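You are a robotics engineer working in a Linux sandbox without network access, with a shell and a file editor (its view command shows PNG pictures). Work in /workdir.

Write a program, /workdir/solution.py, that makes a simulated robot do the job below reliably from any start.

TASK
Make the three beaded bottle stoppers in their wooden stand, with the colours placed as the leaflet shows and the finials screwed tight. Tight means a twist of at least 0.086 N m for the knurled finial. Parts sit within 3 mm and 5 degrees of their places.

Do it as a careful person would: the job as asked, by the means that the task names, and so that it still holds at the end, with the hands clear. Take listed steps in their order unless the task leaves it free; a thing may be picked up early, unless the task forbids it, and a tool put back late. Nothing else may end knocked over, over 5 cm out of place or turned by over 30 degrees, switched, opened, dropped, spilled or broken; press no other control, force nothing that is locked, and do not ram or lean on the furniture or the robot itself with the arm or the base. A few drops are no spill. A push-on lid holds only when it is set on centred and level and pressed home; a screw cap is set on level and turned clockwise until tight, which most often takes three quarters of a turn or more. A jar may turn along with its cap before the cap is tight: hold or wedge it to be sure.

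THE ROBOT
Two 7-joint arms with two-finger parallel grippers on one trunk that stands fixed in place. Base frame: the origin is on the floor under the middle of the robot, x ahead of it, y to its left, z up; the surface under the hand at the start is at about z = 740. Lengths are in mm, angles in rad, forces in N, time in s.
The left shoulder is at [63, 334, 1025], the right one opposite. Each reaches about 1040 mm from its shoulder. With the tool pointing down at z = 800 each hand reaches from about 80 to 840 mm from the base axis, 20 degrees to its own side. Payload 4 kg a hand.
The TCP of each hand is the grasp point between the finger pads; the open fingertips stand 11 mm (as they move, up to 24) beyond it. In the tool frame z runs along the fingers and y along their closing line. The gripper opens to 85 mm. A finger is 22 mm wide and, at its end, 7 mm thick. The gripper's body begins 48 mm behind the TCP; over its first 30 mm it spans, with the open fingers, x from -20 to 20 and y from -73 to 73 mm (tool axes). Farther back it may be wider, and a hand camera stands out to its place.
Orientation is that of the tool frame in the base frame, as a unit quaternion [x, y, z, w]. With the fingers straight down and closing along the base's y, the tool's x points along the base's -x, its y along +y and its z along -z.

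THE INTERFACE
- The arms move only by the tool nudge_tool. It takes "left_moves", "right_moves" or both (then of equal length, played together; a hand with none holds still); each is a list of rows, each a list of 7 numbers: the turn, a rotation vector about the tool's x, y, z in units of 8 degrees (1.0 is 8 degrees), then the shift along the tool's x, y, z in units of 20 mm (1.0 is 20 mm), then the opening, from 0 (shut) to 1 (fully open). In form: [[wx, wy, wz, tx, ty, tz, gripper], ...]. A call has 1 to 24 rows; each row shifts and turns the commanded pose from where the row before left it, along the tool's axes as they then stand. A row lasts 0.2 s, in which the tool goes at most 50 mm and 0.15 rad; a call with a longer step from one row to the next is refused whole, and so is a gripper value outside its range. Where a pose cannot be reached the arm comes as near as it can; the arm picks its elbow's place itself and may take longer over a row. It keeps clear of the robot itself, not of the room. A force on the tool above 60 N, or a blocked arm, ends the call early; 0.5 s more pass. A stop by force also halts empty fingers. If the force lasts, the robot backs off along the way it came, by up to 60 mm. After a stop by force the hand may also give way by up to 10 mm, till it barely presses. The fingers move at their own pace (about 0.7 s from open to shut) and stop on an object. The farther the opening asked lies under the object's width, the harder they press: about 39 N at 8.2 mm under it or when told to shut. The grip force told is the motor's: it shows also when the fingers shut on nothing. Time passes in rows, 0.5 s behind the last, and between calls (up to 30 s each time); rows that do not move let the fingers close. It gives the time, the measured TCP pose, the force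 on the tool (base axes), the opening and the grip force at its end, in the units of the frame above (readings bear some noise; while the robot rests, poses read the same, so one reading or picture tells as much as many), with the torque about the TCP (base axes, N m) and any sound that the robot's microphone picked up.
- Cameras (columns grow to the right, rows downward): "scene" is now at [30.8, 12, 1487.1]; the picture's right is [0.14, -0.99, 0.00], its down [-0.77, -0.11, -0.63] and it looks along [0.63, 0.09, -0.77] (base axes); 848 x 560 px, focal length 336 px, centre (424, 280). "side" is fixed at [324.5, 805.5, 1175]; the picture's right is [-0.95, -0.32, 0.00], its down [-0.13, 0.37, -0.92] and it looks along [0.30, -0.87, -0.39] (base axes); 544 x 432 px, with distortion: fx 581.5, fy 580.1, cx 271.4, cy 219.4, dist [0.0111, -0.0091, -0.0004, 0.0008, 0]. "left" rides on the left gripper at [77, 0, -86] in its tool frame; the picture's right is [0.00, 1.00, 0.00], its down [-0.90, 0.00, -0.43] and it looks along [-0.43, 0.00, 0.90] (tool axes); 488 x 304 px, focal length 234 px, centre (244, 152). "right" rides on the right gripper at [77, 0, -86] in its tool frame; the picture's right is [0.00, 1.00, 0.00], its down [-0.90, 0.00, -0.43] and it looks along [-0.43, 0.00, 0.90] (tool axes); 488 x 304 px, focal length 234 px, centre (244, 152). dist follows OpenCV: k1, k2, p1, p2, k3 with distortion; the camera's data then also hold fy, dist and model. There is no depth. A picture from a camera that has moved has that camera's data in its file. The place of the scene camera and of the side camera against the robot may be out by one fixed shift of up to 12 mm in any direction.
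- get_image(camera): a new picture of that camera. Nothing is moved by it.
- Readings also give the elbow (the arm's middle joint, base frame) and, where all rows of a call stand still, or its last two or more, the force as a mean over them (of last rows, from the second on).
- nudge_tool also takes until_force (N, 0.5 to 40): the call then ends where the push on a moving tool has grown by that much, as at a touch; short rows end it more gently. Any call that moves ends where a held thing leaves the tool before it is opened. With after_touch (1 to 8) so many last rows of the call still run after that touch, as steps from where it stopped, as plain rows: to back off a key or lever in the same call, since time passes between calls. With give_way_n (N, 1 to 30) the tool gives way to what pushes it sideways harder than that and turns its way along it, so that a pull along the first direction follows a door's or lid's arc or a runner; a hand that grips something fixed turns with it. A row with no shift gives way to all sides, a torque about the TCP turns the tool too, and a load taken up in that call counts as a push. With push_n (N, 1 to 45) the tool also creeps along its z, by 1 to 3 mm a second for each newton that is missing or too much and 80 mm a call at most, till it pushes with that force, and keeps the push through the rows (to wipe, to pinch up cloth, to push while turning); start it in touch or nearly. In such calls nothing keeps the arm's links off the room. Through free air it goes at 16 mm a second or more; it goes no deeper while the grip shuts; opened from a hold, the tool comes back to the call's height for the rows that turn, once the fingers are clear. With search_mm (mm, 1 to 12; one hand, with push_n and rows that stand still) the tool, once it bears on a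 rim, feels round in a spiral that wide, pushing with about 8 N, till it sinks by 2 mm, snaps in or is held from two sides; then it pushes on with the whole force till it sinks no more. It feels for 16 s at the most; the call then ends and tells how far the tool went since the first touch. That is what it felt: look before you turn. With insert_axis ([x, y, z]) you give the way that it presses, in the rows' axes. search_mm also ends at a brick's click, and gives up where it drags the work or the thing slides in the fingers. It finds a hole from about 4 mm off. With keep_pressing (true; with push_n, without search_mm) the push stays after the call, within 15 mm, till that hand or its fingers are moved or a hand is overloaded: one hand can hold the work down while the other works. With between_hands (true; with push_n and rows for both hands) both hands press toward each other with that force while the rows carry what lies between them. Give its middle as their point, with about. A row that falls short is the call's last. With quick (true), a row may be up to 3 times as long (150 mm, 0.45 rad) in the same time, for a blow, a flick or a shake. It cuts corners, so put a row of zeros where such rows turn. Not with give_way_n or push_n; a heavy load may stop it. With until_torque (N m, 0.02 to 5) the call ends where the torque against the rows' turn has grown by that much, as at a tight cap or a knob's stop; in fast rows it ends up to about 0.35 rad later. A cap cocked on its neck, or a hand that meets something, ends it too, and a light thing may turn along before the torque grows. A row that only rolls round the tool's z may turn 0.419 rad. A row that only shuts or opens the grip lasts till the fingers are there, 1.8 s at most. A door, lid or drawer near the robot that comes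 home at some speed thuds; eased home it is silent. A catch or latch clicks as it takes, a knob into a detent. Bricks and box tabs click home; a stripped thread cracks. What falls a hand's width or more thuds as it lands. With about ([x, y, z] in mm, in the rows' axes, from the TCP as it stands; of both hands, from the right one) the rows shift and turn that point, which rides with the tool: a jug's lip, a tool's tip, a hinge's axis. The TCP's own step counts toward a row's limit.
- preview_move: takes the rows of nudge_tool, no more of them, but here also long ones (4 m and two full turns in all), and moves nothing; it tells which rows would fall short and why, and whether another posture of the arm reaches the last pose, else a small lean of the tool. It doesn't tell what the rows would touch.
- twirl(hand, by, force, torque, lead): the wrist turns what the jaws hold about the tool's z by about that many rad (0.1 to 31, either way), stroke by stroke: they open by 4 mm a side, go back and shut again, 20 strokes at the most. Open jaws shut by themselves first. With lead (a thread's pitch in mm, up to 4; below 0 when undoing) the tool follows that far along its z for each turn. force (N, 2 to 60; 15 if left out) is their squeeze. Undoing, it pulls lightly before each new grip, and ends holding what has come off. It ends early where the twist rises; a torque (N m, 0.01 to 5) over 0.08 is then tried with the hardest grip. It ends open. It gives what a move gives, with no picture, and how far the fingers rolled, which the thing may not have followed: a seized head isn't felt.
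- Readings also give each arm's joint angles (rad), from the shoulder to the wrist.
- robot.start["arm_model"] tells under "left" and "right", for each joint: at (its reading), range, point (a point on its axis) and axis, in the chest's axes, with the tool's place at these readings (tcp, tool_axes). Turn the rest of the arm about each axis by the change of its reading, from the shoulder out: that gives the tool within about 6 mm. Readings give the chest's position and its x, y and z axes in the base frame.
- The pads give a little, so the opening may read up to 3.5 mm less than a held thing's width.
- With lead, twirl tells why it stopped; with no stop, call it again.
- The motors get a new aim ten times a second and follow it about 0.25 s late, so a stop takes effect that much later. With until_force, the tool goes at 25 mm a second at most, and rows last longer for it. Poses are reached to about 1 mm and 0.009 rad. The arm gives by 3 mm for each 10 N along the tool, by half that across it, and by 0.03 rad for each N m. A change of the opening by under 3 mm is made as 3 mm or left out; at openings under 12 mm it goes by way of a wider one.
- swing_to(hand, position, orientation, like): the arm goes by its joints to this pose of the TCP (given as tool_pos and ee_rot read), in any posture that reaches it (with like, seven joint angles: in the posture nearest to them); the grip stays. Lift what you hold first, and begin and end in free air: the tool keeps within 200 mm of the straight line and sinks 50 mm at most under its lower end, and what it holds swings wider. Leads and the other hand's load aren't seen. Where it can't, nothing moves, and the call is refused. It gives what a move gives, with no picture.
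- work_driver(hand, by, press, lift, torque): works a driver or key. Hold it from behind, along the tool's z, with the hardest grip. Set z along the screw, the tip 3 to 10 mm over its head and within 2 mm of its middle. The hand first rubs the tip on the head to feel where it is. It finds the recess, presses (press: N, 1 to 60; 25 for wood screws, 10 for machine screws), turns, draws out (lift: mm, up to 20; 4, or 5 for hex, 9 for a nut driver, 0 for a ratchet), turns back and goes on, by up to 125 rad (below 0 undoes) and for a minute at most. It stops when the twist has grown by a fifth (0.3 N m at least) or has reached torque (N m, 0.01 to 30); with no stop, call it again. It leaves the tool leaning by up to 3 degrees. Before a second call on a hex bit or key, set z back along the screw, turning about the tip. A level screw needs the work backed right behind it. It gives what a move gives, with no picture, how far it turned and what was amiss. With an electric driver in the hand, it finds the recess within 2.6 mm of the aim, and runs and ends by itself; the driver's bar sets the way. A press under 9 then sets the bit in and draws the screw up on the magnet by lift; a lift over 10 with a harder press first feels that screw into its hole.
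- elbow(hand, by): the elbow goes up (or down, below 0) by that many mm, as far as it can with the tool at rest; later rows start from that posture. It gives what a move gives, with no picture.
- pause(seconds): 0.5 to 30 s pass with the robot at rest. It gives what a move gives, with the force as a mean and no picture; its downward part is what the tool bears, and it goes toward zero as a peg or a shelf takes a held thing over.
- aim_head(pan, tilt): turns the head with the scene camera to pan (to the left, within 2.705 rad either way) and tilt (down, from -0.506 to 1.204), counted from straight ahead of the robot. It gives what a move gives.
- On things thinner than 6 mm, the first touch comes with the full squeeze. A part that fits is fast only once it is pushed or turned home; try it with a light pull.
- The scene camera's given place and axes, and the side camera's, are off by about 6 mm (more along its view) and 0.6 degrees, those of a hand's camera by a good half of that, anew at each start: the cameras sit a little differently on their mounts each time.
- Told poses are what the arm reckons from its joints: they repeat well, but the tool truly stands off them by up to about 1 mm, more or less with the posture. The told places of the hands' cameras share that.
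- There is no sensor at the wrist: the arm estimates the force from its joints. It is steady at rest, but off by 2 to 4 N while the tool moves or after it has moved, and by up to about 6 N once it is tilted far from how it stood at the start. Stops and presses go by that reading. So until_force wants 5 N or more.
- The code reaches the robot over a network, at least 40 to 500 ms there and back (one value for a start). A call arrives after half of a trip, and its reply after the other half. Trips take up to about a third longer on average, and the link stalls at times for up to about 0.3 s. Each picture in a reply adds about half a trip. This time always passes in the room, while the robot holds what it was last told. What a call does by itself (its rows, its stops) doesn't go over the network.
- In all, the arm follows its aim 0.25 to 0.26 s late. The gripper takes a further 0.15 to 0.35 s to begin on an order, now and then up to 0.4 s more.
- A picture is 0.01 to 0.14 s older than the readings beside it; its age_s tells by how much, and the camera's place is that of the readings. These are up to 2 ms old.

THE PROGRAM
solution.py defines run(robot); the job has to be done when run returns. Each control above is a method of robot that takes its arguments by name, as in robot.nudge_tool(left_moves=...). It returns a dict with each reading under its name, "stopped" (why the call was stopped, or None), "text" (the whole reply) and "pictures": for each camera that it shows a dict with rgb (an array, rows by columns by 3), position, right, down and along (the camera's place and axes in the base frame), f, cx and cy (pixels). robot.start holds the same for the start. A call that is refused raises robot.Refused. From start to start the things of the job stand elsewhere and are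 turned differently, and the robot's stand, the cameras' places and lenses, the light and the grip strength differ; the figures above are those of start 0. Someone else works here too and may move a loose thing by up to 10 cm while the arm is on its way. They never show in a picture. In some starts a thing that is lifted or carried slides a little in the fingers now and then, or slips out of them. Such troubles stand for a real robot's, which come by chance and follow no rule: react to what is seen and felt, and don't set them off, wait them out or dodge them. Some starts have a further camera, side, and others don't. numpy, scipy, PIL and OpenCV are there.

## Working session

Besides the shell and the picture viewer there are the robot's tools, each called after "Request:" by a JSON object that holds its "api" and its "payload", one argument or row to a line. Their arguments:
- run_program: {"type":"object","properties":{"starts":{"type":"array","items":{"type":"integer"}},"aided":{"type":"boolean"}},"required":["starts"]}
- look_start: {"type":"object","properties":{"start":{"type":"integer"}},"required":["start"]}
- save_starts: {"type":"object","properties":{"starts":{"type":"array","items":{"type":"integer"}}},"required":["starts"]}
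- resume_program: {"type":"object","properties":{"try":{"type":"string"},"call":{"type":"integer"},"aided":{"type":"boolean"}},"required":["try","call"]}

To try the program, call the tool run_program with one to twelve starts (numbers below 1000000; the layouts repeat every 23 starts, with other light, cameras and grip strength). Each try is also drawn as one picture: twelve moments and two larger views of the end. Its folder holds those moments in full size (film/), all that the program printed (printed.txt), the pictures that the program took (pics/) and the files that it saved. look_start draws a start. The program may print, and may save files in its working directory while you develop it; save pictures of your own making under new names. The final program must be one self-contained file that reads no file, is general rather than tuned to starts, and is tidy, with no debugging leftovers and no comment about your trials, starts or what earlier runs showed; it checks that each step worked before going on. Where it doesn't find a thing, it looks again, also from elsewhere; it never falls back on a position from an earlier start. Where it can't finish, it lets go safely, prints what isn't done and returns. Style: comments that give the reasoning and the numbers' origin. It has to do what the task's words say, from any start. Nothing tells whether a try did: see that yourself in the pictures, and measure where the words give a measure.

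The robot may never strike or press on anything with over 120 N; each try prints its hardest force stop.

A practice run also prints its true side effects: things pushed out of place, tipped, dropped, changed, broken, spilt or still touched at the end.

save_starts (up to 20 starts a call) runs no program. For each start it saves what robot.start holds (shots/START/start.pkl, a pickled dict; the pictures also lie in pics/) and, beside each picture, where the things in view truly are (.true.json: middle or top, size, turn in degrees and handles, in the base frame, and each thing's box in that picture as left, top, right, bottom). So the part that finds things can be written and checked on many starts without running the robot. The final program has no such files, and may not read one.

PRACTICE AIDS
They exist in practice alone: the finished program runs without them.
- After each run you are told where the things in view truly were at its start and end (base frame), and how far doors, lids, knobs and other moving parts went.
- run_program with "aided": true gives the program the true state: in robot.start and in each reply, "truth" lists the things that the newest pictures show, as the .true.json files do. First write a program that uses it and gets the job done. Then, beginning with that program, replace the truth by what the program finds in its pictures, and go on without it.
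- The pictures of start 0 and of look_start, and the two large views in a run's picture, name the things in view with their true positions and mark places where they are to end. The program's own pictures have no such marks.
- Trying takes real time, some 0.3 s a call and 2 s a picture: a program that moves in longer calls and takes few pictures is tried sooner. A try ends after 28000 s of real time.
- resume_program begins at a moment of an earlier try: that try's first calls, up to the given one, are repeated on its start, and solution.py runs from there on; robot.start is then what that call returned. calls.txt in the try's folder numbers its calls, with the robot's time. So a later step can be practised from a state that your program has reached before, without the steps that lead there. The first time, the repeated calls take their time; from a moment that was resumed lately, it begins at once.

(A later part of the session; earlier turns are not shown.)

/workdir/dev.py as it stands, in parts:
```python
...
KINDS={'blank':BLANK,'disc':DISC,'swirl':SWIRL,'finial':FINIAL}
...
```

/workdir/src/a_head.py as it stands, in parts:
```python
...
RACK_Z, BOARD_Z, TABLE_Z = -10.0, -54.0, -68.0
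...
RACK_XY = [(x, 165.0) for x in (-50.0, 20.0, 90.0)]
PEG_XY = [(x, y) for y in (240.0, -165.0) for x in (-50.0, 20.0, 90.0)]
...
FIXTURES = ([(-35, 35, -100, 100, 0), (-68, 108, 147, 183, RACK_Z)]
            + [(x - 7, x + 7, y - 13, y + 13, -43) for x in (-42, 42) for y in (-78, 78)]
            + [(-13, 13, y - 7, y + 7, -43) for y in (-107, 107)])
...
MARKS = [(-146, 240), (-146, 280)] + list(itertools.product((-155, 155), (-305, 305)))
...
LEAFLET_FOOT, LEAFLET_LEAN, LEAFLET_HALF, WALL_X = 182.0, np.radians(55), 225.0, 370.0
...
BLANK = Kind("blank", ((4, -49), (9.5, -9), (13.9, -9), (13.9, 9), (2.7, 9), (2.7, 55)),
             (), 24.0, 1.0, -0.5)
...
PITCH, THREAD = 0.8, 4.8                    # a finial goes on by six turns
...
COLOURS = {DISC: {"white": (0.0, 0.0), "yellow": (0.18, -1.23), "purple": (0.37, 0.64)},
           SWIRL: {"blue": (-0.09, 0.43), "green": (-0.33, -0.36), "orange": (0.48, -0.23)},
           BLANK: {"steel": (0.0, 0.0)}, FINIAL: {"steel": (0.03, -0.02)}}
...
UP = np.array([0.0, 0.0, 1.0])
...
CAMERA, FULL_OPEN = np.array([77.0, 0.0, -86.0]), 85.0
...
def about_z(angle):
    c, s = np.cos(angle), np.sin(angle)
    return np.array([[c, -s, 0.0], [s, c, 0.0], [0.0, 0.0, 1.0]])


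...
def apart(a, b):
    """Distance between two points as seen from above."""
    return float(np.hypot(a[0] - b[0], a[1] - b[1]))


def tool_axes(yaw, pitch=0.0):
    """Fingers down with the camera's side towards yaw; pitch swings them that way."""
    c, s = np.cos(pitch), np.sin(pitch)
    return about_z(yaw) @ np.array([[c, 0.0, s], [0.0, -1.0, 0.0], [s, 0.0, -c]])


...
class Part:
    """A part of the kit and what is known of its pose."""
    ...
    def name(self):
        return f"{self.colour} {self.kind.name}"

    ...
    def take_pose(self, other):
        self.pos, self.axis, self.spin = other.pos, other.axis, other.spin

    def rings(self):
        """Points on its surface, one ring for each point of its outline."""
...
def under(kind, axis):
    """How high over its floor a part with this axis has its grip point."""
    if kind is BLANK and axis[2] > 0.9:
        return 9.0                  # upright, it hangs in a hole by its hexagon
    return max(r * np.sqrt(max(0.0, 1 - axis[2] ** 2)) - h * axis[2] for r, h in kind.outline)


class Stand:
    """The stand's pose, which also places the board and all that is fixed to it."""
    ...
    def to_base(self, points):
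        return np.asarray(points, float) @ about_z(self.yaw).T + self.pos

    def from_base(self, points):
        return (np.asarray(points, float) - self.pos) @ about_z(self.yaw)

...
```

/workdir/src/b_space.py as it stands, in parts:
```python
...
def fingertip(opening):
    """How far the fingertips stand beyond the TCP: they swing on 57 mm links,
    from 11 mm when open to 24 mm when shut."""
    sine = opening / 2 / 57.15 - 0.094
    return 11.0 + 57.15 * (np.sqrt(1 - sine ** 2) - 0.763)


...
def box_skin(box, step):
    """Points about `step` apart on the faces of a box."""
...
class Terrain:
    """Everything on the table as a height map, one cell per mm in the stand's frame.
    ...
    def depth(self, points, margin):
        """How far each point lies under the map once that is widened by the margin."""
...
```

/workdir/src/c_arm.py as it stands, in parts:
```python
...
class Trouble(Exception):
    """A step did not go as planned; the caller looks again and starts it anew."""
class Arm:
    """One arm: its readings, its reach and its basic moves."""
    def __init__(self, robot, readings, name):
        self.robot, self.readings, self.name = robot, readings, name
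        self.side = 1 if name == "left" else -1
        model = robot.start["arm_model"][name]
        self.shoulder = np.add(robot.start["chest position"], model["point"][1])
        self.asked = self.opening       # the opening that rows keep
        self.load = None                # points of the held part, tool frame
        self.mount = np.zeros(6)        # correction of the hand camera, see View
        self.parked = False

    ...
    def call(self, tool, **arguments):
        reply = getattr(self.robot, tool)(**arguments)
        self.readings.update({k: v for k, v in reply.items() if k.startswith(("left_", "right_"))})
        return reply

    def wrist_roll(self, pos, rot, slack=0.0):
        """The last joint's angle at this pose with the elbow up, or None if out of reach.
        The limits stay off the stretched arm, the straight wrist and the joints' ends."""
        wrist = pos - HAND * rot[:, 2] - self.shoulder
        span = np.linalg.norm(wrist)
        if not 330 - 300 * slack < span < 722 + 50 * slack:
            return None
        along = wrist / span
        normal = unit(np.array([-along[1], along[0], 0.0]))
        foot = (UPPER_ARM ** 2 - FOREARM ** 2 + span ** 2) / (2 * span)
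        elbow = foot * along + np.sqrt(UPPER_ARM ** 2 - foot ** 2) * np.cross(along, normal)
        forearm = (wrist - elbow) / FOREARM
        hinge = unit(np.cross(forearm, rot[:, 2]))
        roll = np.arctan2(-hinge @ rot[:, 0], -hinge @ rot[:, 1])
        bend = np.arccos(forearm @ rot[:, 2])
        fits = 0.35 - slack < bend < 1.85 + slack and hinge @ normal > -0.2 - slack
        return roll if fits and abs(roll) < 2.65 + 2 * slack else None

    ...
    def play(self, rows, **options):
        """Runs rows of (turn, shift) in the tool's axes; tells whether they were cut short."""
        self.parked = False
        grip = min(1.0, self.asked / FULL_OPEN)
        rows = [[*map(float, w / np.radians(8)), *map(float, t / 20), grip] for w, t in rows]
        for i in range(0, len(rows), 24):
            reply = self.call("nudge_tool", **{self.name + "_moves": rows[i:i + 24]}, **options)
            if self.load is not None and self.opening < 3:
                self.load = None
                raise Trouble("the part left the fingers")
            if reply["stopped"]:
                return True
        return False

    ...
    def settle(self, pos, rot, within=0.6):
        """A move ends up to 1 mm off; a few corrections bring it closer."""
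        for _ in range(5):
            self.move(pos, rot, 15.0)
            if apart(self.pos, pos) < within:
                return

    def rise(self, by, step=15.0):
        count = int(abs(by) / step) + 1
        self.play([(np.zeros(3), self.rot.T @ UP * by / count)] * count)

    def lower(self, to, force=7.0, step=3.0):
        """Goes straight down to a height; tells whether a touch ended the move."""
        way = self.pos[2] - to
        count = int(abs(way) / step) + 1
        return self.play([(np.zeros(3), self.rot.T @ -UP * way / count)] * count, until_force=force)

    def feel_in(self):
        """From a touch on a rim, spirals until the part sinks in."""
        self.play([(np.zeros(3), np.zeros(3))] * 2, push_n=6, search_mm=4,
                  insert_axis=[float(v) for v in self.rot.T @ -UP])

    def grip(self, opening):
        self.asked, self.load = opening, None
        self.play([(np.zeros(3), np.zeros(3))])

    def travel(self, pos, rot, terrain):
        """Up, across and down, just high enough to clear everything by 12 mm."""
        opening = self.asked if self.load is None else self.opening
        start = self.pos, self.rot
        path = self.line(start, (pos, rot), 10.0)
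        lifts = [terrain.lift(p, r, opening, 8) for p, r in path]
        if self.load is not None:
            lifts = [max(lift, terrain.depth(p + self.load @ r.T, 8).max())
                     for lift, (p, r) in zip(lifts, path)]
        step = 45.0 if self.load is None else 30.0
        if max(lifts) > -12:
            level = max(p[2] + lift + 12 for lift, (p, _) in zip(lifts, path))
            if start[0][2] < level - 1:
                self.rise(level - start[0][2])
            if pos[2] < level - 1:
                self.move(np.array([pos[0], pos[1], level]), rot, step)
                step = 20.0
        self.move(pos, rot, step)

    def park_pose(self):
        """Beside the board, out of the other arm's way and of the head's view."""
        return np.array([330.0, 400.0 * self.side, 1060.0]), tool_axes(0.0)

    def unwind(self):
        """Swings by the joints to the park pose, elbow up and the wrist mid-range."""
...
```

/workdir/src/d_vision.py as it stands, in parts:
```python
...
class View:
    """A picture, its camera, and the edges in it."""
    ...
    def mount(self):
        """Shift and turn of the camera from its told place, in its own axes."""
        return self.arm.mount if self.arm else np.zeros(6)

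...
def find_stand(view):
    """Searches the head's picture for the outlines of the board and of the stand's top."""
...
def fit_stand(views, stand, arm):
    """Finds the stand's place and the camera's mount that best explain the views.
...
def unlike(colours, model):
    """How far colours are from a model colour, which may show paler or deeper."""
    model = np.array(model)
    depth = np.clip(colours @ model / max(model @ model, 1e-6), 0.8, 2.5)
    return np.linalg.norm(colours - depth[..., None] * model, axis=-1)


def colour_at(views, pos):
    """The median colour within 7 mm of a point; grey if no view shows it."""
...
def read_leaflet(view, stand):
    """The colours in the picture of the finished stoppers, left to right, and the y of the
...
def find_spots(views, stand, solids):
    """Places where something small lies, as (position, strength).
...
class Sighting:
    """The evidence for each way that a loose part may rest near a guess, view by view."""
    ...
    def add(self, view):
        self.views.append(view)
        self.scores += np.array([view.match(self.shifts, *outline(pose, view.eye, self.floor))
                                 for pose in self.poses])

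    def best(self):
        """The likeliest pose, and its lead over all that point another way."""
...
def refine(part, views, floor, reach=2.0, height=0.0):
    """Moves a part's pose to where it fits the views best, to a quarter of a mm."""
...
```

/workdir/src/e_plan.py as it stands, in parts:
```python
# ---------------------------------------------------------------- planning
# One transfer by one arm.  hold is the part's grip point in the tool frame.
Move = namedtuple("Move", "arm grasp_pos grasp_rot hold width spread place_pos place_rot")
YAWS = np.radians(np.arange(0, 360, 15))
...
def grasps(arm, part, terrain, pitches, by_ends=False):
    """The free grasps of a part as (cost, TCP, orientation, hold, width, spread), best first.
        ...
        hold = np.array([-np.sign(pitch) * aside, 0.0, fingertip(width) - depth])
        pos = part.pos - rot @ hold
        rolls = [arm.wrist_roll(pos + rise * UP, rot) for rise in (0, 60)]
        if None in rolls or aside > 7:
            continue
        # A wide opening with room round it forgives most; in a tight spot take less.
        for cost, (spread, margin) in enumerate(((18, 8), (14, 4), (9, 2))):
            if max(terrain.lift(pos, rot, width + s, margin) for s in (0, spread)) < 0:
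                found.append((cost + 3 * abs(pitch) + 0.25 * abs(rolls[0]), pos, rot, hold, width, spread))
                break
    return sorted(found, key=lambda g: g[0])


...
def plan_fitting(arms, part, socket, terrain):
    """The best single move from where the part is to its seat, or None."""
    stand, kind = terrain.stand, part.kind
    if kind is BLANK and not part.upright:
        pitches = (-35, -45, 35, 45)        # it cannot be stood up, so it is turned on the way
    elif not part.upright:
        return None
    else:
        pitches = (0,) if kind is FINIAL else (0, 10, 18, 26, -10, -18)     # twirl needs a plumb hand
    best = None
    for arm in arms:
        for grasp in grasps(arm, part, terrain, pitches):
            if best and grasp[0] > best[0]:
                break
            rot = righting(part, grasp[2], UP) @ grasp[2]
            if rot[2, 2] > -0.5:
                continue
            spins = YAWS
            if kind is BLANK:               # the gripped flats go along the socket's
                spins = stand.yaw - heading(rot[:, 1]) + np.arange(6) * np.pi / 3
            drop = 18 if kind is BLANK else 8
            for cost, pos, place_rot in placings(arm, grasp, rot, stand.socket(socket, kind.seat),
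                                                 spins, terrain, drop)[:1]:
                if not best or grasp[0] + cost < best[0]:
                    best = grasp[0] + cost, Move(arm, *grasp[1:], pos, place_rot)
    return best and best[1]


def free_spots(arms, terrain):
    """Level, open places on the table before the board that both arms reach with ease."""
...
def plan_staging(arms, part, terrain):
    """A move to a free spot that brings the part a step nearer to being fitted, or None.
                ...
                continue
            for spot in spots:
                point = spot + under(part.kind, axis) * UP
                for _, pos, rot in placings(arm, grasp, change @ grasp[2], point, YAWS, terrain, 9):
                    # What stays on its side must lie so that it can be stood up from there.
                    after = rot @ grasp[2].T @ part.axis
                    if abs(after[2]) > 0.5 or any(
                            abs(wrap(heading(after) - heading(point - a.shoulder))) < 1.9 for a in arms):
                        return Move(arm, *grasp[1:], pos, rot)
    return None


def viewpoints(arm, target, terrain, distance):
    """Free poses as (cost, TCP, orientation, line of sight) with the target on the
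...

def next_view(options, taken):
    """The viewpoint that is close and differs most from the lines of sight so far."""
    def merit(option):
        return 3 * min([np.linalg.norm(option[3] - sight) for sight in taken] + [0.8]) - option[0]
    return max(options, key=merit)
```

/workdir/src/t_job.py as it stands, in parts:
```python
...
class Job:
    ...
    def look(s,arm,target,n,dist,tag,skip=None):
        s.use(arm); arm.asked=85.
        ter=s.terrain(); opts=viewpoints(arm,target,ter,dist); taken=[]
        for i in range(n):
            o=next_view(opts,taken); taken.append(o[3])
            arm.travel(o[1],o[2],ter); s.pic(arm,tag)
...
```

```bash
cd /workdir && rm src/t_job.py && python3 - <<'E'
import re
p='src/c_arm.py'; s=open(p).read()
s=s.replace('''        self.load = None                # points of the held part, tool frame
        self.mount = np.zeros(6)        # correction of the hand camera, see View
''','''        self.load = None                # the held part, posed in the tool frame
        self.mount = np.zeros(6)        # correction of the hand camera, see View
        self.stand = None               # as this arm reckons it; the two differ by up to 2 mm
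''')
s=s.replace('''    def wrist_roll(self''','''    def look(self):
        return View(self.call("get_image", camera=self.name)["pictures"][self.name], self)

    def wrist_roll(self''')
s=s.replace('''            if self.load is not None and self.opening < 3:
''','''            if self.load and self.opening < 12:      # no part is that thin where it is gripped
''')
s=s.replace('''        opening = self.asked if self.load is None else self.opening
''','''        opening = self.opening if self.load else self.asked
''')
s=s.replace('''        if self.load is not None:
            lifts = [max(lift, terrain.depth(p + self.load @ r.T, 8).max())
                     for lift, (p, r) in zip(lifts, path)]
        step = 45.0 if self.load is None else 30.0
''','''        if self.load:
            skin = self.load.rings()
            lifts = [max(lift, terrain.depth(p + skin @ r.T, 8).max()) for lift, (p, r) in zip(lifts, path)]
        step = 30.0 if self.load else 45.0
''')
open(p,'w').write(s)
p='src/e_plan.py'; s=open(p).read()
s=s.replace('''# One transfer by one arm.  hold is the part's grip point in the tool frame.
Move = namedtuple("Move", "arm grasp_pos grasp_rot hold width spread place_pos place_rot")''',
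'''# One transfer by one arm.  hold is the part's grip point in the tool frame, spread what the
# jaws open beyond its width, and fits tells a move to its seat from one to a free spot.
Move = namedtuple("Move", "arm grasp_pos grasp_rot hold width spread place_pos place_rot fits")''')
s=s.replace('''                found.append((cost + 3 * abs(pitch) + 0.25 * abs(rolls[0]), pos, rot, hold, width, spread))
''','''                cost += 3 * abs(pitch) + 0.25 * abs(rolls[0]) + (arm is not part.seen_by)
                found.append((cost, pos, rot, hold, width, spread))
''')
s=s.replace("Move(arm, *grasp[1:], pos, place_rot)","Move(arm, *grasp[1:], pos, place_rot, True)")
s=s.replace("Move(arm, *grasp[1:], pos, rot)","Move(arm, *grasp[1:], pos, rot, False)")
s=s.replace('''def next_view(options, taken):
    """The viewpoint that is close and differs most from the lines of sight so far."""
    def merit(option):
        return 3 * min([np.linalg.norm(option[3] - sight) for sight in taken] + [0.8]) - option[0]
    return max(options, key=merit)
''','''def next_view(options, taken, facing):
    """The viewpoint that is close, on the side that the target is facing, and
    differs most from the lines of sight so far."""
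    def merit(option):
        novelty = min([np.linalg.norm(option[3] - sight) for sight in taken] + [0.8])
        return 3 * (novelty + option[3] @ facing) - option[0]
    return max(options, key=merit)
''')
open(p,'w').write(s)
E
cat > src/f_job.py <<'E'


# ---------------------------------------------------------------- the job
# Where the cameras look down from to find the parts: x, y in the stand's frame.
SURVEY = [(-60, 40), (90, 40), (90, 220), (-60, 220), (-60, -110), (90, -110), (120, -310), (-60, -310)]
WIDE_SURVEY = [(-60, 440), (-240, 360), (-240, 100), (-240, -100), (-240, -360), (-60, -480)]
LIKENESS = {BLANK: 0.36, DISC: 0.45, SWIRL: 0.45, FINIAL: 0.24}     # between true parts and bare places
TIGHT = 0.17        # N m: twice what the task asks
ATTEMPTS = 12       # for one part, counting the moves that only bring it nearer or stand it up


class Missing(Trouble):
    """A part is not where it was thought to be."""


class Job:
    def __init__(self, robot):
        readings = dict(robot.start)
        self.arms = [Arm(robot, readings, name) for name in ("left", "right")]
        self.parts = []
        self.leaflet = (-LEAFLET_HALF - 150, LEAFLET_HALF + 150)    # its span in y, until it is seen
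        self.misses = []            # (name, place) wherever a part was looked for in vain

    def terrain(self, arm, without=None):
        return Terrain(arm.stand, [part for part in self.parts if part is not without], self.leaflet)

    def park(self, arm):
        if not arm.parked:
            arm.travel(*arm.park_pose(), self.terrain(arm))
            arm.parked = True

    def go(self, arm, pos, rot, without=None):
        """Only one arm is over the board at a time."""
        for other in self.arms:
            if other is not arm:
                self.park(other)
        arm.travel(pos, rot, self.terrain(arm, without))

    def look_at(self, arm, target, distance, taken, facing=np.zeros(3)):
        """A picture of the target from a side that is not yet among those taken."""
        options = viewpoints(arm, target, self.terrain(arm), distance)
        if not options:
            raise Missing(f"the {arm.name} camera cannot get there")
        _, pos, rot, sight = next_view(options, taken, facing)
        taken.append(sight)
        arm.asked = FULL_OPEN
        self.go(arm, pos, rot)
        return arm.look()

    # ------------------------------------------------------------ getting to know the place
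    def find_board(self):
        """Finds the stand roughly with the head, then exactly with each hand."""
        for arm in self.arms:
            arm.unwind()
        for pan, tilt in ((0.0, 0.9), (0.35, 0.75), (-0.35, 0.75)):
            self.arms[0].call("aim_head", pan=pan, tilt=tilt)
            score, stand = find_stand(View(self.arms[0].call("get_image", camera="scene")["pictures"]["scene"]))
            if score < 400:         # pixels of outline; the whole of it has 700 or more
                continue
            try:
                for arm in self.arms:
                    arm.stand = stand
                    self.calibrate(arm)
                    stand = arm.stand
                return
            except Trouble as trouble:
                print(trouble)
                for arm in self.arms:
                    self.park(arm)
        raise Trouble("the stand was not found")

    def calibrate(self, arm):
        """Fixes the stand's pose and the camera's mount as this arm reckons them."""
        views, taken = [], []

        def look_and_fit(distance):
            self.parts = [Part(BLANK, arm.stand.to_base((*xy, RACK_Z + 9))) for xy in RACK_XY]
            views.extend(self.look_at(arm, arm.stand.socket(i), distance, taken) for i in range(3))
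            arm.stand, share = fit_stand(views, arm.stand, arm)
            if share < 0.4:
                raise Trouble(f"the {arm.name} camera does not see the stand where the head did")

        look_and_fit(160)
        # Pictures alone cannot tell the stand's height from the camera's, so it is felt.
        arm.asked = 0.0
        spot = arm.stand.to_base((0, 34 * arm.side, fingertip(0)))
        self.go(arm, spot + 20 * UP, tool_axes(arm.stand.yaw + 0.4 * -arm.side))
        if not arm.lower(spot[2] - 15, step=2.0):
            raise Trouble("the stand's top was not felt")
        arm.stand = Stand(arm.stand.pos + (arm.pos[2] - spot[2]) * UP, arm.stand.yaw)
        arm.rise(30)
        look_and_fit(70)

    def read_colours(self):
        """The leaflet's colours for each kind of part, left to right."""
        taken = []
        for arm in self.arms[::-1] * 3:
            target = arm.stand.to_base((LEAFLET_FOOT + 60 / np.tan(LEAFLET_LEAN), 0, TABLE_Z + 60))
            facing = about_z(arm.stand.yaw) @ (-np.sin(LEAFLET_LEAN), 0, np.cos(LEAFLET_LEAN))
            read = read_leaflet(self.look_at(arm, target, 130, taken, facing), arm.stand)
            if read:
                orders, middle = read
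                self.leaflet = (middle - LEAFLET_HALF, middle + LEAFLET_HALF)
                return {BLANK: ("steel",) * 3, FINIAL: ("steel",) * 3, **orders}
        raise Trouble("the leaflet could not be read")

    def survey(self, wanted=(), wide=False):
        """Looks down on the table and gives each loose part the spot that suits it best."""
        stand, views = self.arms[0].stand, []
        for x, y in sorted(SURVEY + wide * WIDE_SURVEY, key=lambda xy: xy[1] < 0):
            arm = self.arms[y < 0]
            for yaw in (0.0, 0.8, -0.8):
                rot = tool_axes(yaw, 0.445)         # the camera's own lean, so it looks straight down
                pos = stand.to_base((x, y, 250)) - rot @ CAMERA
                if arm.wrist_roll(pos, rot) is not None:
                    arm.asked = FULL_OPEN
                    self.go(arm, pos, rot)
                    views.append(arm.look())
                    break
        racked = [part for part in self.parts if part.kind is BLANK and part.upright and part not in wanted]
        loose = [part for part in self.parts if not part.home and part not in racked]
        loose += [part for part in wanted if part not in loose]
        solids = [part.rings().reshape(-1, 3) for part in self.parts if part not in loose]
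        solids += [stand.to_base(box_skin((*box[:4], BOARD_Z, box[4]), 999)) for box in FIXTURES]
        top = 260 * np.array([np.cos(LEAFLET_LEAN), 0, np.sin(LEAFLET_LEAN)])
        solids.append(stand.to_base([np.add((LEAFLET_FOOT - 4, y, TABLE_Z), shift)
                                     for y in self.leaflet for shift in (0 * top, top, top * (1, 1, 0))]))
        spots = find_spots(views, stand, solids)
        if len(spots) < len(loose):
            raise Trouble("too few parts are in sight")
        colours = [colour_at(views, pos) for pos, _ in spots]
        costs = [[self.doubt(part, pos, colour) - strength for (pos, strength), colour in zip(spots, colours)]
                 for part in loose]
        for i, j in zip(*linear_sum_assignment(costs)):
            part, pos = loose[i], spots[j][0]
            if part in wanted or apart(part.pos, pos) > 12:
                part.take_pose(Part(part.kind, (*pos[:2], stand.floor(pos) + under(part.kind, UP))))
                part.seen_by = None
            if part not in self.parts:
                self.parts.append(part)

    def doubt(self, part, pos, colour):
        """What speaks against a spot of this colour being this part."""
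        local = self.arms[0].stand.from_base(pos)
        doubt = 2 * unlike(colour, COLOURS[part.kind][part.colour])
        if min(apart(local, xy) for xy in PEG_XY) < 14:
            doubt += -0.15 if part.kind is DISC else 0.4
        if min(apart(local, xy) for xy in MARKS) < 16:
            doubt += 0.35
        return doubt + 0.5 * sum(name == part.name and apart(pos, place) < 14 for name, place in self.misses)

    # ------------------------------------------------------------ one part
    def inspect(self, arm, part):
        """Looks at a loose part from several sides until it is plain how it rests."""
        sighting, taken = Sighting(part.kind, part.pos, arm.stand, 24 if part.kind is BLANK else 15), []
        for count in range(1, 6):
            sighting.add(self.look_at(arm, part.pos, 80 if part.kind is BLANK else 45, taken))
            found, lead = sighting.best()
            if count >= 2 + (part.kind is FINIAL) and lead > 30:
                break
        views, floor = sighting.views, arm.stand.floor(found.pos)
        refine(found, views, floor)
        colour = colour_at(views, found.pos)
        named = min(COLOURS[part.kind], key=lambda name: unlike(colour, COLOURS[part.kind][name]))
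        if np.mean([likeness(found, view, floor) for view in views]) < LIKENESS[part.kind] or named != part.colour:
            raise Missing(f"no {part.name} at {part.pos.round()}")
        part.take_pose(found)
        part.seen_by = arm

    def plan(self, part, socket, arms):
        terrain = self.terrain(arms[0], part)
        return plan_fitting(arms, part, socket, terrain) or plan_staging(arms, part, terrain)

    def prepare(self, part, socket):
        """The next move for a part, worked out from a close look by the arm that will make it."""
        move = self.plan(part, socket, self.arms)
        arm = move.arm if move else min(self.arms, key=lambda arm: apart(arm.shoulder, part.pos))
        self.inspect(arm, part)
        move = self.plan(part, socket, sorted(self.arms, key=lambda other: other is not arm))
        if move and move.arm is not arm:
            self.inspect(move.arm, part)
            move = self.plan(part, socket, [move.arm])
        if not move:
            raise Missing(f"the {part.name} cannot be gripped at {part.pos.round()}")
        return move

    def pick(self, part, move):
        arm, hover = move.arm, move.grasp_pos + 30 * UP
        arm.asked = move.width + move.spread
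        self.go(arm, hover, move.grasp_rot)
        arm.settle(hover, move.grasp_rot)
        if likeness(part, arm.look(), arm.stand.floor(part.pos)) < LIKENESS[part.kind] / 2:
            raise Missing(f"the {part.name} has been moved")
        if arm.lower(move.grasp_pos[2]) and arm.pos[2] > move.grasp_pos[2] + 2:
            arm.rise(30)
            raise Missing(f"the fingers met something at the {part.name}")
        arm.grip(0.0)
        if abs(arm.opening - move.width) > 2.5:
            self.let_go(arm, move.spread)
            raise Missing(f"the jaws did not shut on the {part.name}")
        arm.load = Part(part.kind, (part.pos - arm.pos) @ arm.rot, part.axis @ arm.rot)

    def let_go(self, arm, spread=12.0):
        arm.grip(arm.opening + spread)
        arm.rise(30)

    def set_down(self, part, arm, pos, rot, within):
        """Carries the held part over a pose and lowers it there by touch."""
        terrain = self.terrain(arm, part)
        hover = pos + (max(terrain.depth(pos + arm.load.rings() @ rot.T, 2).max(), 0) + 12) * UP
        self.go(arm, hover, rot, part)
        arm.settle(hover, rot)
        if arm.lower(pos[2] - 0.5, step=2.0) and arm.pos[2] > pos[2] + within:
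            arm.feel_in()
            if arm.pos[2] > pos[2] + within and arm.lower(pos[2] - 0.5) and arm.pos[2] > pos[2] + within:
                raise Trouble(f"the {part.name} stays {arm.pos[2] - pos[2]:.0f} mm over its place")

    def screw(self, arm):
        """Turns a finial on until it is tight."""
        rolled = 0.0
        for _ in range(3):
            reply = arm.call("twirl", hand=arm.name, by=24, force=15, torque=TIGHT, lead=PITCH)
            rolled += reply["fingers rolled"]
            if reply["stopped"]:
                break
        arm.load = None
        if not reply["stopped"] or "torque" not in reply["stopped"]:
            raise Trouble("the finial does not come tight")
        # The blank has turned along as far as its socket's play lets it; that is taken back.
        arm.grip(0.0)
        arm.play([(np.radians((0, 0, -3.5)), np.zeros(3))])

    def seated(self, arm, part):
        """Whether the part shows in its seat, from one of up to three sides."""
        taken, found = [], Part(part.kind, part.pos, spin=part.spin)
        for _ in range(3):
            view = self.look_at(arm, part.pos, 80 if part.kind is BLANK else 50, taken)
            if likeness(found, view, arm.stand.pos[2]) > LIKENESS[part.kind] / 2:
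                return True
        return False

    def advance(self, part, socket):
        """Makes one move with a part: to its seat, or to where the next move can get it there."""
        move = self.prepare(part, socket)
        arm, threads = move.arm, move.fits and part.kind is FINIAL
        self.pick(part, move)
        load = arm.load
        try:
            try:
                self.set_down(part, arm, move.place_pos + threads * THREAD * UP, move.place_rot, 1.6 if threads else 4)
            except Trouble as trouble:
                if not arm.load:
                    raise
                print(trouble)
                self.set_down(part, arm, move.grasp_pos, move.grasp_rot, 20)
                move = move._replace(fits=False)
            if move.fits and threads:
                self.screw(arm)
        finally:
            part.pos, part.axis = arm.pos + arm.rot @ load.pos, arm.rot @ load.axis
            part.pos[2] = arm.stand.floor(part.pos) + under(part.kind, part.axis)
            self.let_go(arm)
        if move.fits:
            part.take_pose(Part(part.kind, arm.stand.socket(socket, part.kind.seat), spin=arm.stand.yaw))
            part.home = self.seated(arm, part)
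            if not part.home:
                raise Missing(f"the {part.name} does not show in its seat")

    def fit(self, part, socket):
        searches = 0
        for _ in range(ATTEMPTS):
            try:
                self.advance(part, socket)
                if part.home:
                    return
            except Missing as trouble:
                print(trouble)
                self.misses.append((part.name, part.pos))
                searches += 1
                self.survey([part], wide=searches > 1)
            except Trouble as trouble:
                print(trouble)
        raise Trouble(f"the {part.name} could not be fitted")

    def build(self):
        self.find_board()
        orders = self.read_colours()
        self.survey([Part(kind, np.zeros(3), colour=colour)
                     for kind in (DISC, SWIRL, FINIAL) for colour in orders[kind]])
        for kind in (BLANK, DISC, SWIRL, FINIAL):       # the leaflet's steps, in their order
            for socket, colour in enumerate(orders[kind]):
                self.fit(next(part for part in self.parts
                              if (part.kind, part.colour, part.home) == (kind, colour, False)), socket)


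def run(robot):
    job = Job(robot)
    try:
        job.build()
        print("The three stoppers are built and tight.")
    except (Trouble, robot.Refused) as trouble:
        left = [part.name for part in job.parts if not part.home]
        print(f"Not finished: {trouble}. Not fitted: {', '.join(left) or 'all parts'}.")
    for arm in job.arms:
        job.park(arm)
E
cat > src/z_debug.py <<'E'


# ================= debugging wrapper (not part of the final program)
import pickle, time, traceback
LOG = []
STATE = dict(tag='', n=0, truth=[])
_call = Arm.call
def _logged(self, tool, **a):
    r = _call(self, tool, **a)
    STATE['n'] += 1
    if r.get('truth') is not None: STATE['truth'] = r['truth']
    e = dict(n=STATE['n'], tag=STATE['tag'], tool=tool, arm=self.name, args={k: v for k, v in a.items() if not k.endswith('moves')},
             pos=self.pos, rot=self.rot, opening=self.opening, stopped=r.get('stopped'), truth=r.get('truth'),
             force=r.get(self.name + '_wrist_force'), joints=r.get(self.name + '_joint angles'), t=r.get('t'), mount=self.mount.copy(),
             stand=self.stand and (self.stand.pos, self.stand.yaw),
             load=self.load and (self.load.kind.name, self.load.pos.copy(), self.load.axis.copy()))
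    if tool == 'get_image':
        e['pic'] = {k: v for k, v in r['pictures'][a['camera']].items() if k != 'rgb'}; e['cam'] = a['camera']
    else:
        e['text'] = r['text']
    LOG.append(e)
    if tool == 'twirl' or 'search_mm' in a or (r.get('stopped') and 'until_force' not in a):
        note(f"  {tool} {e['args']} -> {r.get('stopped')} pos {self.pos.round(1)} rolled {r.get('fingers rolled')} open {self.opening}")
    return r
Arm.call = _logged
NOTES = []
def note(s):
    NOTES.append(f"[{STATE['n']}] {s}")
_print = print
def print(*a):
    note('PRINT ' + ' '.join(map(str, a))); _print(f"[{STATE['n']}]", *a)
def wrap_method(cls, name, after=None):
    f = getattr(cls, name)
    def g(self, *a, **k):
        old = STATE['tag']; STATE['tag'] = old + '/' + name
        try:
            r = f(self, *a, **k)
            if after: after(self, r, *a)
            return r
        finally:
            STATE['tag'] = old
    setattr(cls, name, g)
def nearest_truth(part):
    key = part.kind.name.split()[0]
    ts = [t for t in STATE['truth'] or [] if key in t['name']]
    if not ts: return ''
    t = min(ts, key=lambda t: np.linalg.norm(t['centre'] - part.pos))
    return f"err {(part.pos - t['centre'] + (0, 0, 3 * (part.kind is BLANK))).round(1)} tilt {t.get('tilt')}"
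wrap_method(Job, 'calibrate', lambda j, r, arm: note(f"calibrated {arm.name} {arm.stand.pos.round(1)} {np.degrees(arm.stand.yaw):.2f} mount {arm.mount[:3].round(1)} {np.degrees(arm.mount[3:]).round(2)}"))
wrap_method(Job, 'read_colours', lambda j, r: note(f"leaflet {list(r.values())[2:]} {j.leaflet}"))
wrap_method(Job, 'survey', lambda j, r, *a: note('survey ' + '; '.join(f"{p.name} {p.pos[:2].round()}" for p in j.parts if not p.home)))
wrap_method(Job, 'inspect', lambda j, r, arm, p: note(f"inspect {arm.name} {p.name} {p.pos.round(1)} ax {p.axis.round(2)} {nearest_truth(p)}"))
wrap_method(Job, 'prepare', lambda j, m, p, s: note(f"move {m.arm.name} fits {m.fits} pitch {np.degrees(np.arcsin(m.grasp_rot[2, 0])):.0f}->{np.degrees(np.arcsin(m.place_rot[2, 0])):.0f} spread {m.spread} hold {m.hold.round(1)} to {m.place_pos.round(1)}"))
wrap_method(Job, 'pick', lambda j, r, p, m: note(f"picked {p.name} opening {m.arm.opening} load {m.arm.load.pos.round(1)}"))
wrap_method(Job, 'set_down', lambda j, r, p, arm, pos, *a: note(f"set down off {(arm.pos - pos).round(1)} stop {LOG[-1]['stopped'] is not None}"))
wrap_method(Job, 'screw')
wrap_method(Job, 'seated', lambda j, r, arm, p: note(f"seated {r} {nearest_truth(p)}"))
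_likeness = likeness
def likeness(part, view, floor):
    v = _likeness(part, view, floor)
    if NOTES and NOTES[-1].startswith(f"[{STATE['n']}]    like"): NOTES[-1] += f" {v:.2f}"
    else: note(f"   like {STATE['tag'].split('/')[-1]} {v:.2f}")
    return v
_run = run
def run(robot):
    t0 = time.time()
    try:
        _run(robot)
    except Exception:
        note(traceback.format_exc()); _print(traceback.format_exc()[-600:])
    finally:
        note(f"real {time.time() - t0:.0f} s, robot {LOG[-1]['t']}")
        pickle.dump(LOG, open('log.pkl', 'wb')); open('notes.txt', 'w').write('\n'.join(NOTES) + '\n')
E
cat > build.sh <<'E'
#!/bin/bash
cd /workdir
cat src/a_head.py src/b_space.py src/c_arm.py src/d_vision.py src/e_plan.py src/f_job.py > solution.py
if [ "$1" = "debug" ]; then cat src/z_debug.py >> solution.py; fi
python3 -c "import ast;ast.parse(open('solution.py').read())" && wc -l solution.py
E
chmod +x build.sh; tail -c 200 src/d_vision.py | cat -A | tail -2; head -3 src/e_plan.py; ./build.sh debug; python3 -m pyflakes solution.py 2>&1 | head; grep -h -A3 "twirl" runs/010_start0/printed.txt | head -20
```

```text
alg.norm(pixels[:, 1] - pixels[:, 0], axis=1) * view.sample(view.open, pixels.mean(1)[None])[0]$
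    return view.match(np.zeros((1, 3)), lines, weights, glints)[0] / (length @ (weights + glints) + 10)$

# ---------------------------------------------------------------- planning
# One transfer by one arm.  hold is the part's grip point in the tool frame, spread what the
1287 solution.py
python3.13: No module named pyflakes
```

```bash
cd /workdir && wc -l src/* solution.py && ls shots/3 shots/3/pics && python3 - <<'E'
import json,pickle
t=json.load(open('shots/3/pics/000_scene.true.json'))
print(type(t)); print(json.dumps(t)[:1800])
s=pickle.load(open('shots/3/start.pkl','rb')); print(s.keys())
E
grep -h -i "rolled" runs/0*/printed.txt | head -5
```

```text
   173 src/a_head.py
   100 src/b_space.py
   154 src/c_arm.py
   307 src/d_vision.py
   175 src/e_plan.py
   305 src/f_job.py
    73 src/z_debug.py
  1287 solution.py
  2574 total
shots/3:
pics
start.pkl

shots/3/pics:
000_left.json
000_left.png
000_left.true.json
000_right.json
000_right.png
000_right.true.json
000_scene.json
000_scene.png
000_scene.true.json
000_side.json
000_side.png
000_side.true.json
<class 'dict'>
{"time_s": 0.0, "things": [{"name": "stopper blank", "centre": [703.0, 255.0, 810.0], "size": [28.0, 24.0, 104.0], "yaw": -90.0, "tilt": 0, "foot_top_z": [758.0, 862.0], "box": [344, 230, 354, 250]}, {"name": "white disc bead", "centre": [563.0, 330.0, 766.0], "size": [27.0, 27.0, 12.0], "yaw": -90.0, "tilt": 0, "foot_top_z": [760.0, 772.0], "box": [309, 286, 320, 295]}, {"name": "blue swirl bead", "centre": [743.0, 192.0, 767.0], "size": [33.0, 33.0, 26.0], "yaw": 81.0, "tilt": 0, "foot_top_z": [754.0, 780.0], "box": [369, 240, 380, 250]}, {"name": "stopper blank", "centre": [633.0, 255.0, 810.0], "size": [28.0, 24.0, 104.0], "yaw": -90.0, "tilt": 0, "foot_top_z": [758.0, 862.0], "box": [339, 248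, 350, 268]}, {"name": "yellow disc bead", "centre": [703.0, 330.0, 766.0], "size": [27.0, 27.0, 12.0], "yaw": -90.0, "tilt": 0, "foot_top_z": [760.0, 772.0], "box": [322, 249, 332, 257]}, {"name": "green swirl bead", "centre": [519.0, -161.0, 767.0], "size": [33.0, 33.0, 26.0], "yaw": 98.0, "tilt": 0, "foot_top_z": [754.0, 780.0], "box": [491, 306, 504, 319]}, {"name": "stopper blank", "centre": [563.0, 255.0, 810.0], "size": [28.0, 24.0, 104.0], "yaw": -90.0, "tilt": 0, "foot_top_z": [758.0, 862.0], "box": [333, 268, 344, 288]}, {"name": "purple disc bead", "centre": [633.0, 330.0, 766.0], "size": [27.0, 27.0, 12.0], "yaw": -90.0, "tilt": 0, "foot_top_z": [760.0, 772.0], "box": [316, 267, 326, 276]}, {"name": "orange swirl bead", "centre": [751.0, -96.0, 767.0], "size": [33.0, 33.0, 26.0], "yaw": 18.0, "tilt": 0, "foot_top_z": [754.0, 780.0]}, {"name": "knurled finial", "centre": [824.0, -185.0, 750.0], "size": [21.0, 21.0, 20.0], "yaw": -90.0, "tilt": 90, "foot_top_z": [736.0, 765.0]}, {"name": "knurled finial", "centre": [723.0, -152.0, 764.0], "size": [21.0, 21.0, 20.0], "
dict_keys(['stopped', 'text', 't', 'left_tool_pos', 'left_ee_rot', 'left_wrist_force', 'left_wrist_torque', 'left_opening', 'left_grasp_force', 'left_joint angles', 'left_elbow', 'right_tool_pos', 'right_ee_rot', 'right_wrist_force', 'right_wrist_torque', 'right_opening', 'right_grasp_force', 'right_joint angles', 'right_elbow', 'chest position', 'chest axes', 'head pan, tilt', 'pictures', 'arm_model'])
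twirl p [613.5 159.2 886.9] F [1.7 0.2 1.7] Tq [0.03, 0.33, 0.06] w 31.6 t 170.6 ['fingers rolled: 6.283', 'strokes: 3']
twirl p [613.  159.7 885.6] F [-2.1  1.9  0.1] Tq [-0.18, -0.32, 0.08] w 31.6 t 202.2 ['fingers rolled: 6.283', 'strokes: 3']
twirl p [613.4 159.4 885.3] F [1.1 0.6 0.6] Tq [-0.13, 0.21, 0.08] w 31.6 t 234.3 ['fingers rolled: 6.283', 'strokes: 3']
twirl p [612.  160.4 885.1] F [ 0.5 -0.3  1. ] Tq [0.17, 0.05, 0.08] w 31.6 t 266.8 ['fingers rolled: 6.283', 'strokes: 3']
twirl p [613.  160.3 884.8] F [1.5 0.  0. ] Tq [0.1, 0.24, 0.1] w 31.6 t 299.1 ['fingers rolled: 6.283', 'strokes: 3']
```

```bash
cd /workdir && grep -n "rolled" e*.py lib0.py runs/01*/solution.py | head -5; cat > p1.py <<'E'
from dev import *
import json,glob,types
exec(open('src/f_job.py').read())
def layout(n):
    T={}
    for f in glob.glob(f'shots/{n}/pics/*.true.json'):
        for t in json.load(open(f))['things']: T[(t['name'],tuple(t['centre']))]=t
    return list(T.values())
def fake_job(n):
    st=pickle.load(open(f'shots/{n}/start.pkl','rb'))
    j=Job(types.SimpleNamespace(start=st)); T=layout(n)
    s=[t for t in T if t['name']=='stopper stand'][0]; stand=Stand(np.add(s['centre'],(0,0,27)),0)
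    for a in j.arms: a.stand=stand
    for t in T:
        for k in KINDS:
            if k in t['name']:
                ax=UP if t['tilt']==0 else -UP if t['tilt']==180 else about_z(np.radians(t['yaw']+90))[:,0]
                j.parts.append(Part(KINDS[k],np.add(t['centre'],(0,0,-3*(k=='blank'))),ax,colour=t['name'].split()[0] if 'bead' in t['name'] else 'steel'))
    j.leaflet=(-260,260)
    return j,stand
def simulate(j,stand,p,socket):
    out=''
    for k in range(5):
        m=j.plan(p,socket,j.arms)
        if not m: out+=' NONE'; break
        out+=f" {m.arm.name[0]}{np.degrees(np.arcsin(m.grasp_rot[2,0])):.0f}/{m.spread}"
        ch=m.place_rot@m.grasp_rot.T
        p.seen_by=m.arm
        if m.fits:
            out+=f"^{(m.place_pos+m.place_rot@m.hold)[2]-stand.socket(socket,p.kind.seat)[2]:.0f}"
            break
        p.axis=ch@p.axis; p.pos=m.place_pos+m.place_rot@m.hold; z=stand.floor(p.pos)+under(p.kind,p.axis)
        out+=f">{np.degrees(np.arcsin(m.place_rot[2,0])):.0f}^{p.pos[2]-z:.0f}"; p.pos[2]=z
    p.take_pose(Part(p.kind,stand.socket(socket,p.kind.seat))); p.home=True
    return out
if __name__=='__main__':
  for n in map(int,sys.argv[1:]):
    j,stand=fake_job(n); t0=time.time(); line=f'{n} ({len(j.parts)}) {stand.pos[:2]}'
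    for kind in (BLANK,DISC,SWIRL,FINIAL):
        line+=' ||'
        for s,p in enumerate([p for p in j.parts if p.kind is kind]):
            line+=simulate(j,stand,p,s)+','
    print(line,f'{time.time()-t0:.0f}s',flush=True)
E
python3 p1.py $(seq 0 22)
```

```text
0 (12) [613.  90.] || l0/18^0, l0/18^0, l0/18^0, || l0/18^0, l0/18^0, l0/18^0, || l0/14^0, l0/18^0, l0/18^0, || NONE, r0/18>0^0 l0/18^0, r0/18^0, 2s
1 (12) [663. -60.] || l10/18^1, l10/18^1, r10/18^1, || l0/18^0, l0/18>0^0 r0/18^0, l0/18>0^0 r0/18^0, || r10/14^0, r0/18^0, r18/18^0, || r-35/18>55^3 r0/18>0^0 r0/18>0^0 r0/18>0^0 r0/18>0^0, r0/18^0, r0/18^0, 3s
2 (12) [663. -60.] || l10/18^1, l10/18^1, r10/18^1, || l0/18^0, l0/18>0^0 r0/18^0, l0/18>0^0 r0/18^0, || r18/18^0, r-35/18>55^0 r-35/18>55^2 r0/18^0, r0/18^0, || r0/18>0^0 r0/18>0^0 r0/18>0^0 r0/18>0^0 r0/18>0^0, r-35/18>55^5 r0/18^0, r0/18^0, 4s
3 (12) [613.  90.] || l0/18^0, l0/18^0, l0/18^0, || l0/18^0, l0/18^0, l0/18^0, || l0/18^0, l0/18^0, r10/18^0, || NONE, r0/18>0^0 l0/18^0, r0/18^0, 2s
4 (12) [663.  40.] || l10/18^1, l0/18^0, l10/18^1, || l0/18^0, l0/18^0, l0/18>0^0 r0/18^0, || NONE, l0/18^0, r0/18^0, || NONE, r0/18>0^0 l0/18^0, r0/18^0, 2s
5 (12) [613.  40.] || l0/18^0, l0/18^0, l0/18^0, || l0/18^0, l0/18^0, l0/18^0, || NONE, r0/18^0, l0/18^0, || r0/18>0^0 l0/18^0, r0/18^0, r18/18>18^-0 r0/18^0, 3s
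6 (12) [613. 140.] || l0/18^0, l0/18^0, l0/18^0, || l0/18^0, l0/18^0, l0/18^0, || l18/18^0, l0/18^0, r0/14^0, || r0/18>0^0 l0/18^0, r0/18>0^0 l0/18^0, l0/18^0, 2s
7 (12) [613.  90.] || l0/18^0, l0/18^0, l0/18^0, || l0/18^0, l0/18^0, l0/18^0, || r10/18^0, l0/18^0, l0/14^0, || r18/9>18^0 r-35/18>55^4 l0/18^0, r0/18>0^0 l0/18^0, r18/18>18^-0 r0/18^0, 3s
8 (12) [663.  90.] || l10/18^1, l0/18^0, l0/18^0, || l0/18^0, l0/18^0, l0/18^0, || r18/18^0, r-35/9>55^0 r10/18^0, r10/18^0, || r-35/18>55^5 l0/18^0, NONE, r0/18>0^0 r0/18>0^0 r0/18>0^0 r0/18>0^0 r0/18>0^0, 4s
9 (12) [613. -60.] || l0/18^0, l0/18^0, r0/18^0, || l0/18^0, l0/18^0, l0/18>0^0 r0/18^0, || r10/18^0, r0/18^0, r0/18^0, || r0/18^0, r0/18^0, r0/18^0, 2s
10 (12) [663. -10.] || l10/18^1, l0/18^0, l10/18^1, || l0/18^0, l0/18>0^0 r0/18^0, l0/18>0^0 r0/18^0, || NONE, r10/18^0, l10/9^0, || r10/18>10^-0 l0/18^0, r-35/18>55^4 r-35/18>55^4 r0/18>0^0 r0/18>0^0 r0/18>0^0, r0/18^0, 3s
11 (12) [613.  90.] || l0/18^0, l0/18^0, l0/18^0, || l0/18^0, l0/18^0, l0/18^0, || r10/18^0, l10/18^0, l0/18^0, || r0/18>0^0 l0/18^0, r0/18>0^0 l0/18^0, r0/18^0, 2s
12 (12) [663.  90.] || l10/18^1, l0/18^0, l0/18^0, || l0/18^0, l0/18^0, l0/18^0, || l18/18^0, l0/18^0, r10/18^0, || r0/18>0^0 l0/18^0, r0/18>0^0 l0/18^0, l0/18>0^0 l0/18>0^0 l0/18>0^0 l0/18>0^0 l0/18>0^0, 3s
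13 (12) [613. -10.] || l0/18^0, l0/18^0, l0/18^0, || l0/18^0, l0/18^0, l0/18^0, || r0/18^0, r0/18^0, r18/18^0, || r0/18^0, r0/18^0, r0/18^0, 2s
14 (12) [663.  90.] || l0/18^0, l0/18^0, l0/18^0, || l0/18^0, l0/18^0, l0/18^0, || l10/14^0, l0/18^0, l10/18^0, || r0/18>0^0 l0/18^0, r0/18>0^0 l0/18^0, l0/14^0, 2s
15 (12) [613.  90.] || l0/18^0, l0/18^0, l0/18^0, || l0/18^0, l0/18^0, l0/18^0, || l10/18^0, l0/18^0, r10/18^0, || r0/18>0^0 l0/18^0, r0/18>0^0 l0/18^0, l0/18^0, 2s
16 (12) [613. -10.] || l0/18^0, l0/18^0, l0/18^0, || l0/18^0, l0/18^0, l0/18^0, || r10/18^0, r0/18^0, r0/18^0, || r0/18^0, r0/18^0, r0/18^0, 2s
17 (12) [613.  90.] || l0/18^0, l0/18^0, l0/18^0, || l0/18^0, l0/18^0, l0/18^0, || l10/18^0, l0/18^0, l0/18^0, || r0/18>0^0 l0/18^0, r0/18>0^0 l0/18^0, r0/18^0, 2s
18 (12) [663.  40.] || l10/18^1, l0/18^0, l10/18^1, || l0/18^0, l0/18^0, l0/18>0^0 r0/18^0, || r18/18^0, r10/18^0, l10/18^0, || r10/18>10^0 r-35/18>55^4 l0/18^0, r0/18>0^0 l0/18^0, r0/18^0, 2s
19 (12) [613. -10.] || l0/18^0, l0/18^0, l0/18^0, || l0/18^0, l0/18^0, l0/18^0, || l10/18^0, r0/18^0, r10/18^0, || r0/18^0, r0/18^0, r0/18^0, 2s
20 (12) [613. -60.] || l0/18^0, l0/18^0, r0/18^0, || l0/18^0, l0/18^0, l0/18>0^0 r0/18^0, || r10/18^0, r0/18^0, r0/18^0, || r-35/18>55^5 r0/18^0, r0/18^0, r0/18^0, 2s
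21 (12) [613. -10.] || l0/18^0, l0/18^0, l0/18^0, || l0/18^0, l0/18^0, l0/18^0, || l0/14^0, r0/18^0, r0/18^0, || r0/18^0, r0/18^0, r0/18^0, 2s
22 (12) [613. -10.] || l0/18^0, l0/18^0, l0/18^0, || l0/18^0, l0/18^0, l0/18^0, || r0/18^0, l0/18^0, l10/18^0, || r0/18^0, r0/18^0, r0/18^0, 2s
```

```bash
cd /workdir && cat > p2.py <<'E'
from p1 import *
for n in (0,3,4,5,8,10):
    j,stand=fake_job(n)
    for kind in (BLANK,DISC,SWIRL,FINIAL):
        for s,p in enumerate([p for p in j.parts if p.kind is kind]):
            pos,ax=p.pos.copy(),p.axis.copy()
            others=[(q.name,stand.from_base(q.pos)) for q in j.parts if q is not p and apart(q.pos,pos)<70]
            ter=j.terrain(j.arms[0],p)
            gs={a.name:[(round(np.degrees(np.arcsin(g[2][2,0]))),g[5]) for g in grasps(a,p,ter,(0,10,18,26,34,-10,-18,-35,45))][:8] for a in j.arms}
            o=simulate(j,stand,p,s)
            if 'NONE' in o: print(n,p.name,pos,stand.from_base(pos),ax,o,others,[apart(a.shoulder,pos) for a in j.arms],gs,len(free_spots(j.arms,ter)))
E
python3 p2.py; grep -n "rolled" *.py | head
```

```text
0 steel finial [ 669. -232.  750.] [  56. -322.  -58.] [0. 0. 1.]  NONE [] [829.4752558093579, 614.3602200663711] {'left': [], 'right': [(45, 14)]} 22
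3 steel finial [ 824. -185.  750.] [ 211. -275.  -58.] [1. 0. 0.]  NONE [] [926.3449141653448, 774.8607358745182] {'left': [], 'right': []} 22
4 blue swirl bead [738. 142. 767.] [ 75. 102. -41.] [0. 0. 1.]  NONE [] [706.0748543886831, 828.1171897744907] {'left': [], 'right': []} 23
4 steel finial [ 867. -241.  751.] [ 204. -281.  -57.] [0.96 0.28 0.  ]  NONE [] [992.5458679577483, 811.2874213248964] {'left': [], 'right': []} 23
5 blue swirl bead [688. 146. 767.] [ 75. 106. -41.] [0. 0. 1.]  NONE [('orange swirl bead', array([128.,  77., -41.]))] [649.6904493680048, 792.01684956824] {'left': [], 'right': []} 24
8 steel finial [ 772. -232.  750.] [ 109. -322.  -58.] [0. 0. 1.]  NONE [] [912.3519770351791, 719.3699813030844] {'left': [], 'right': []} 20
10 blue swirl bead [ 738. -109.  767.] [ 75. -99. -41.] [0. 0. 1.]  NONE [] [811.223199865487, 714.7381758378378] {'left': [], 'right': [(45, 9)]} 23
solution.py:1129:        rolled = 0.0
solution.py:1132:            rolled += reply["fingers rolled"]
solution.py:1237:        note(f"  {tool} {e['args']} -> {r.get('stopped')} pos {self.pos.round(1)} rolled {r.get('fingers rolled')} open {self.opening}")
```

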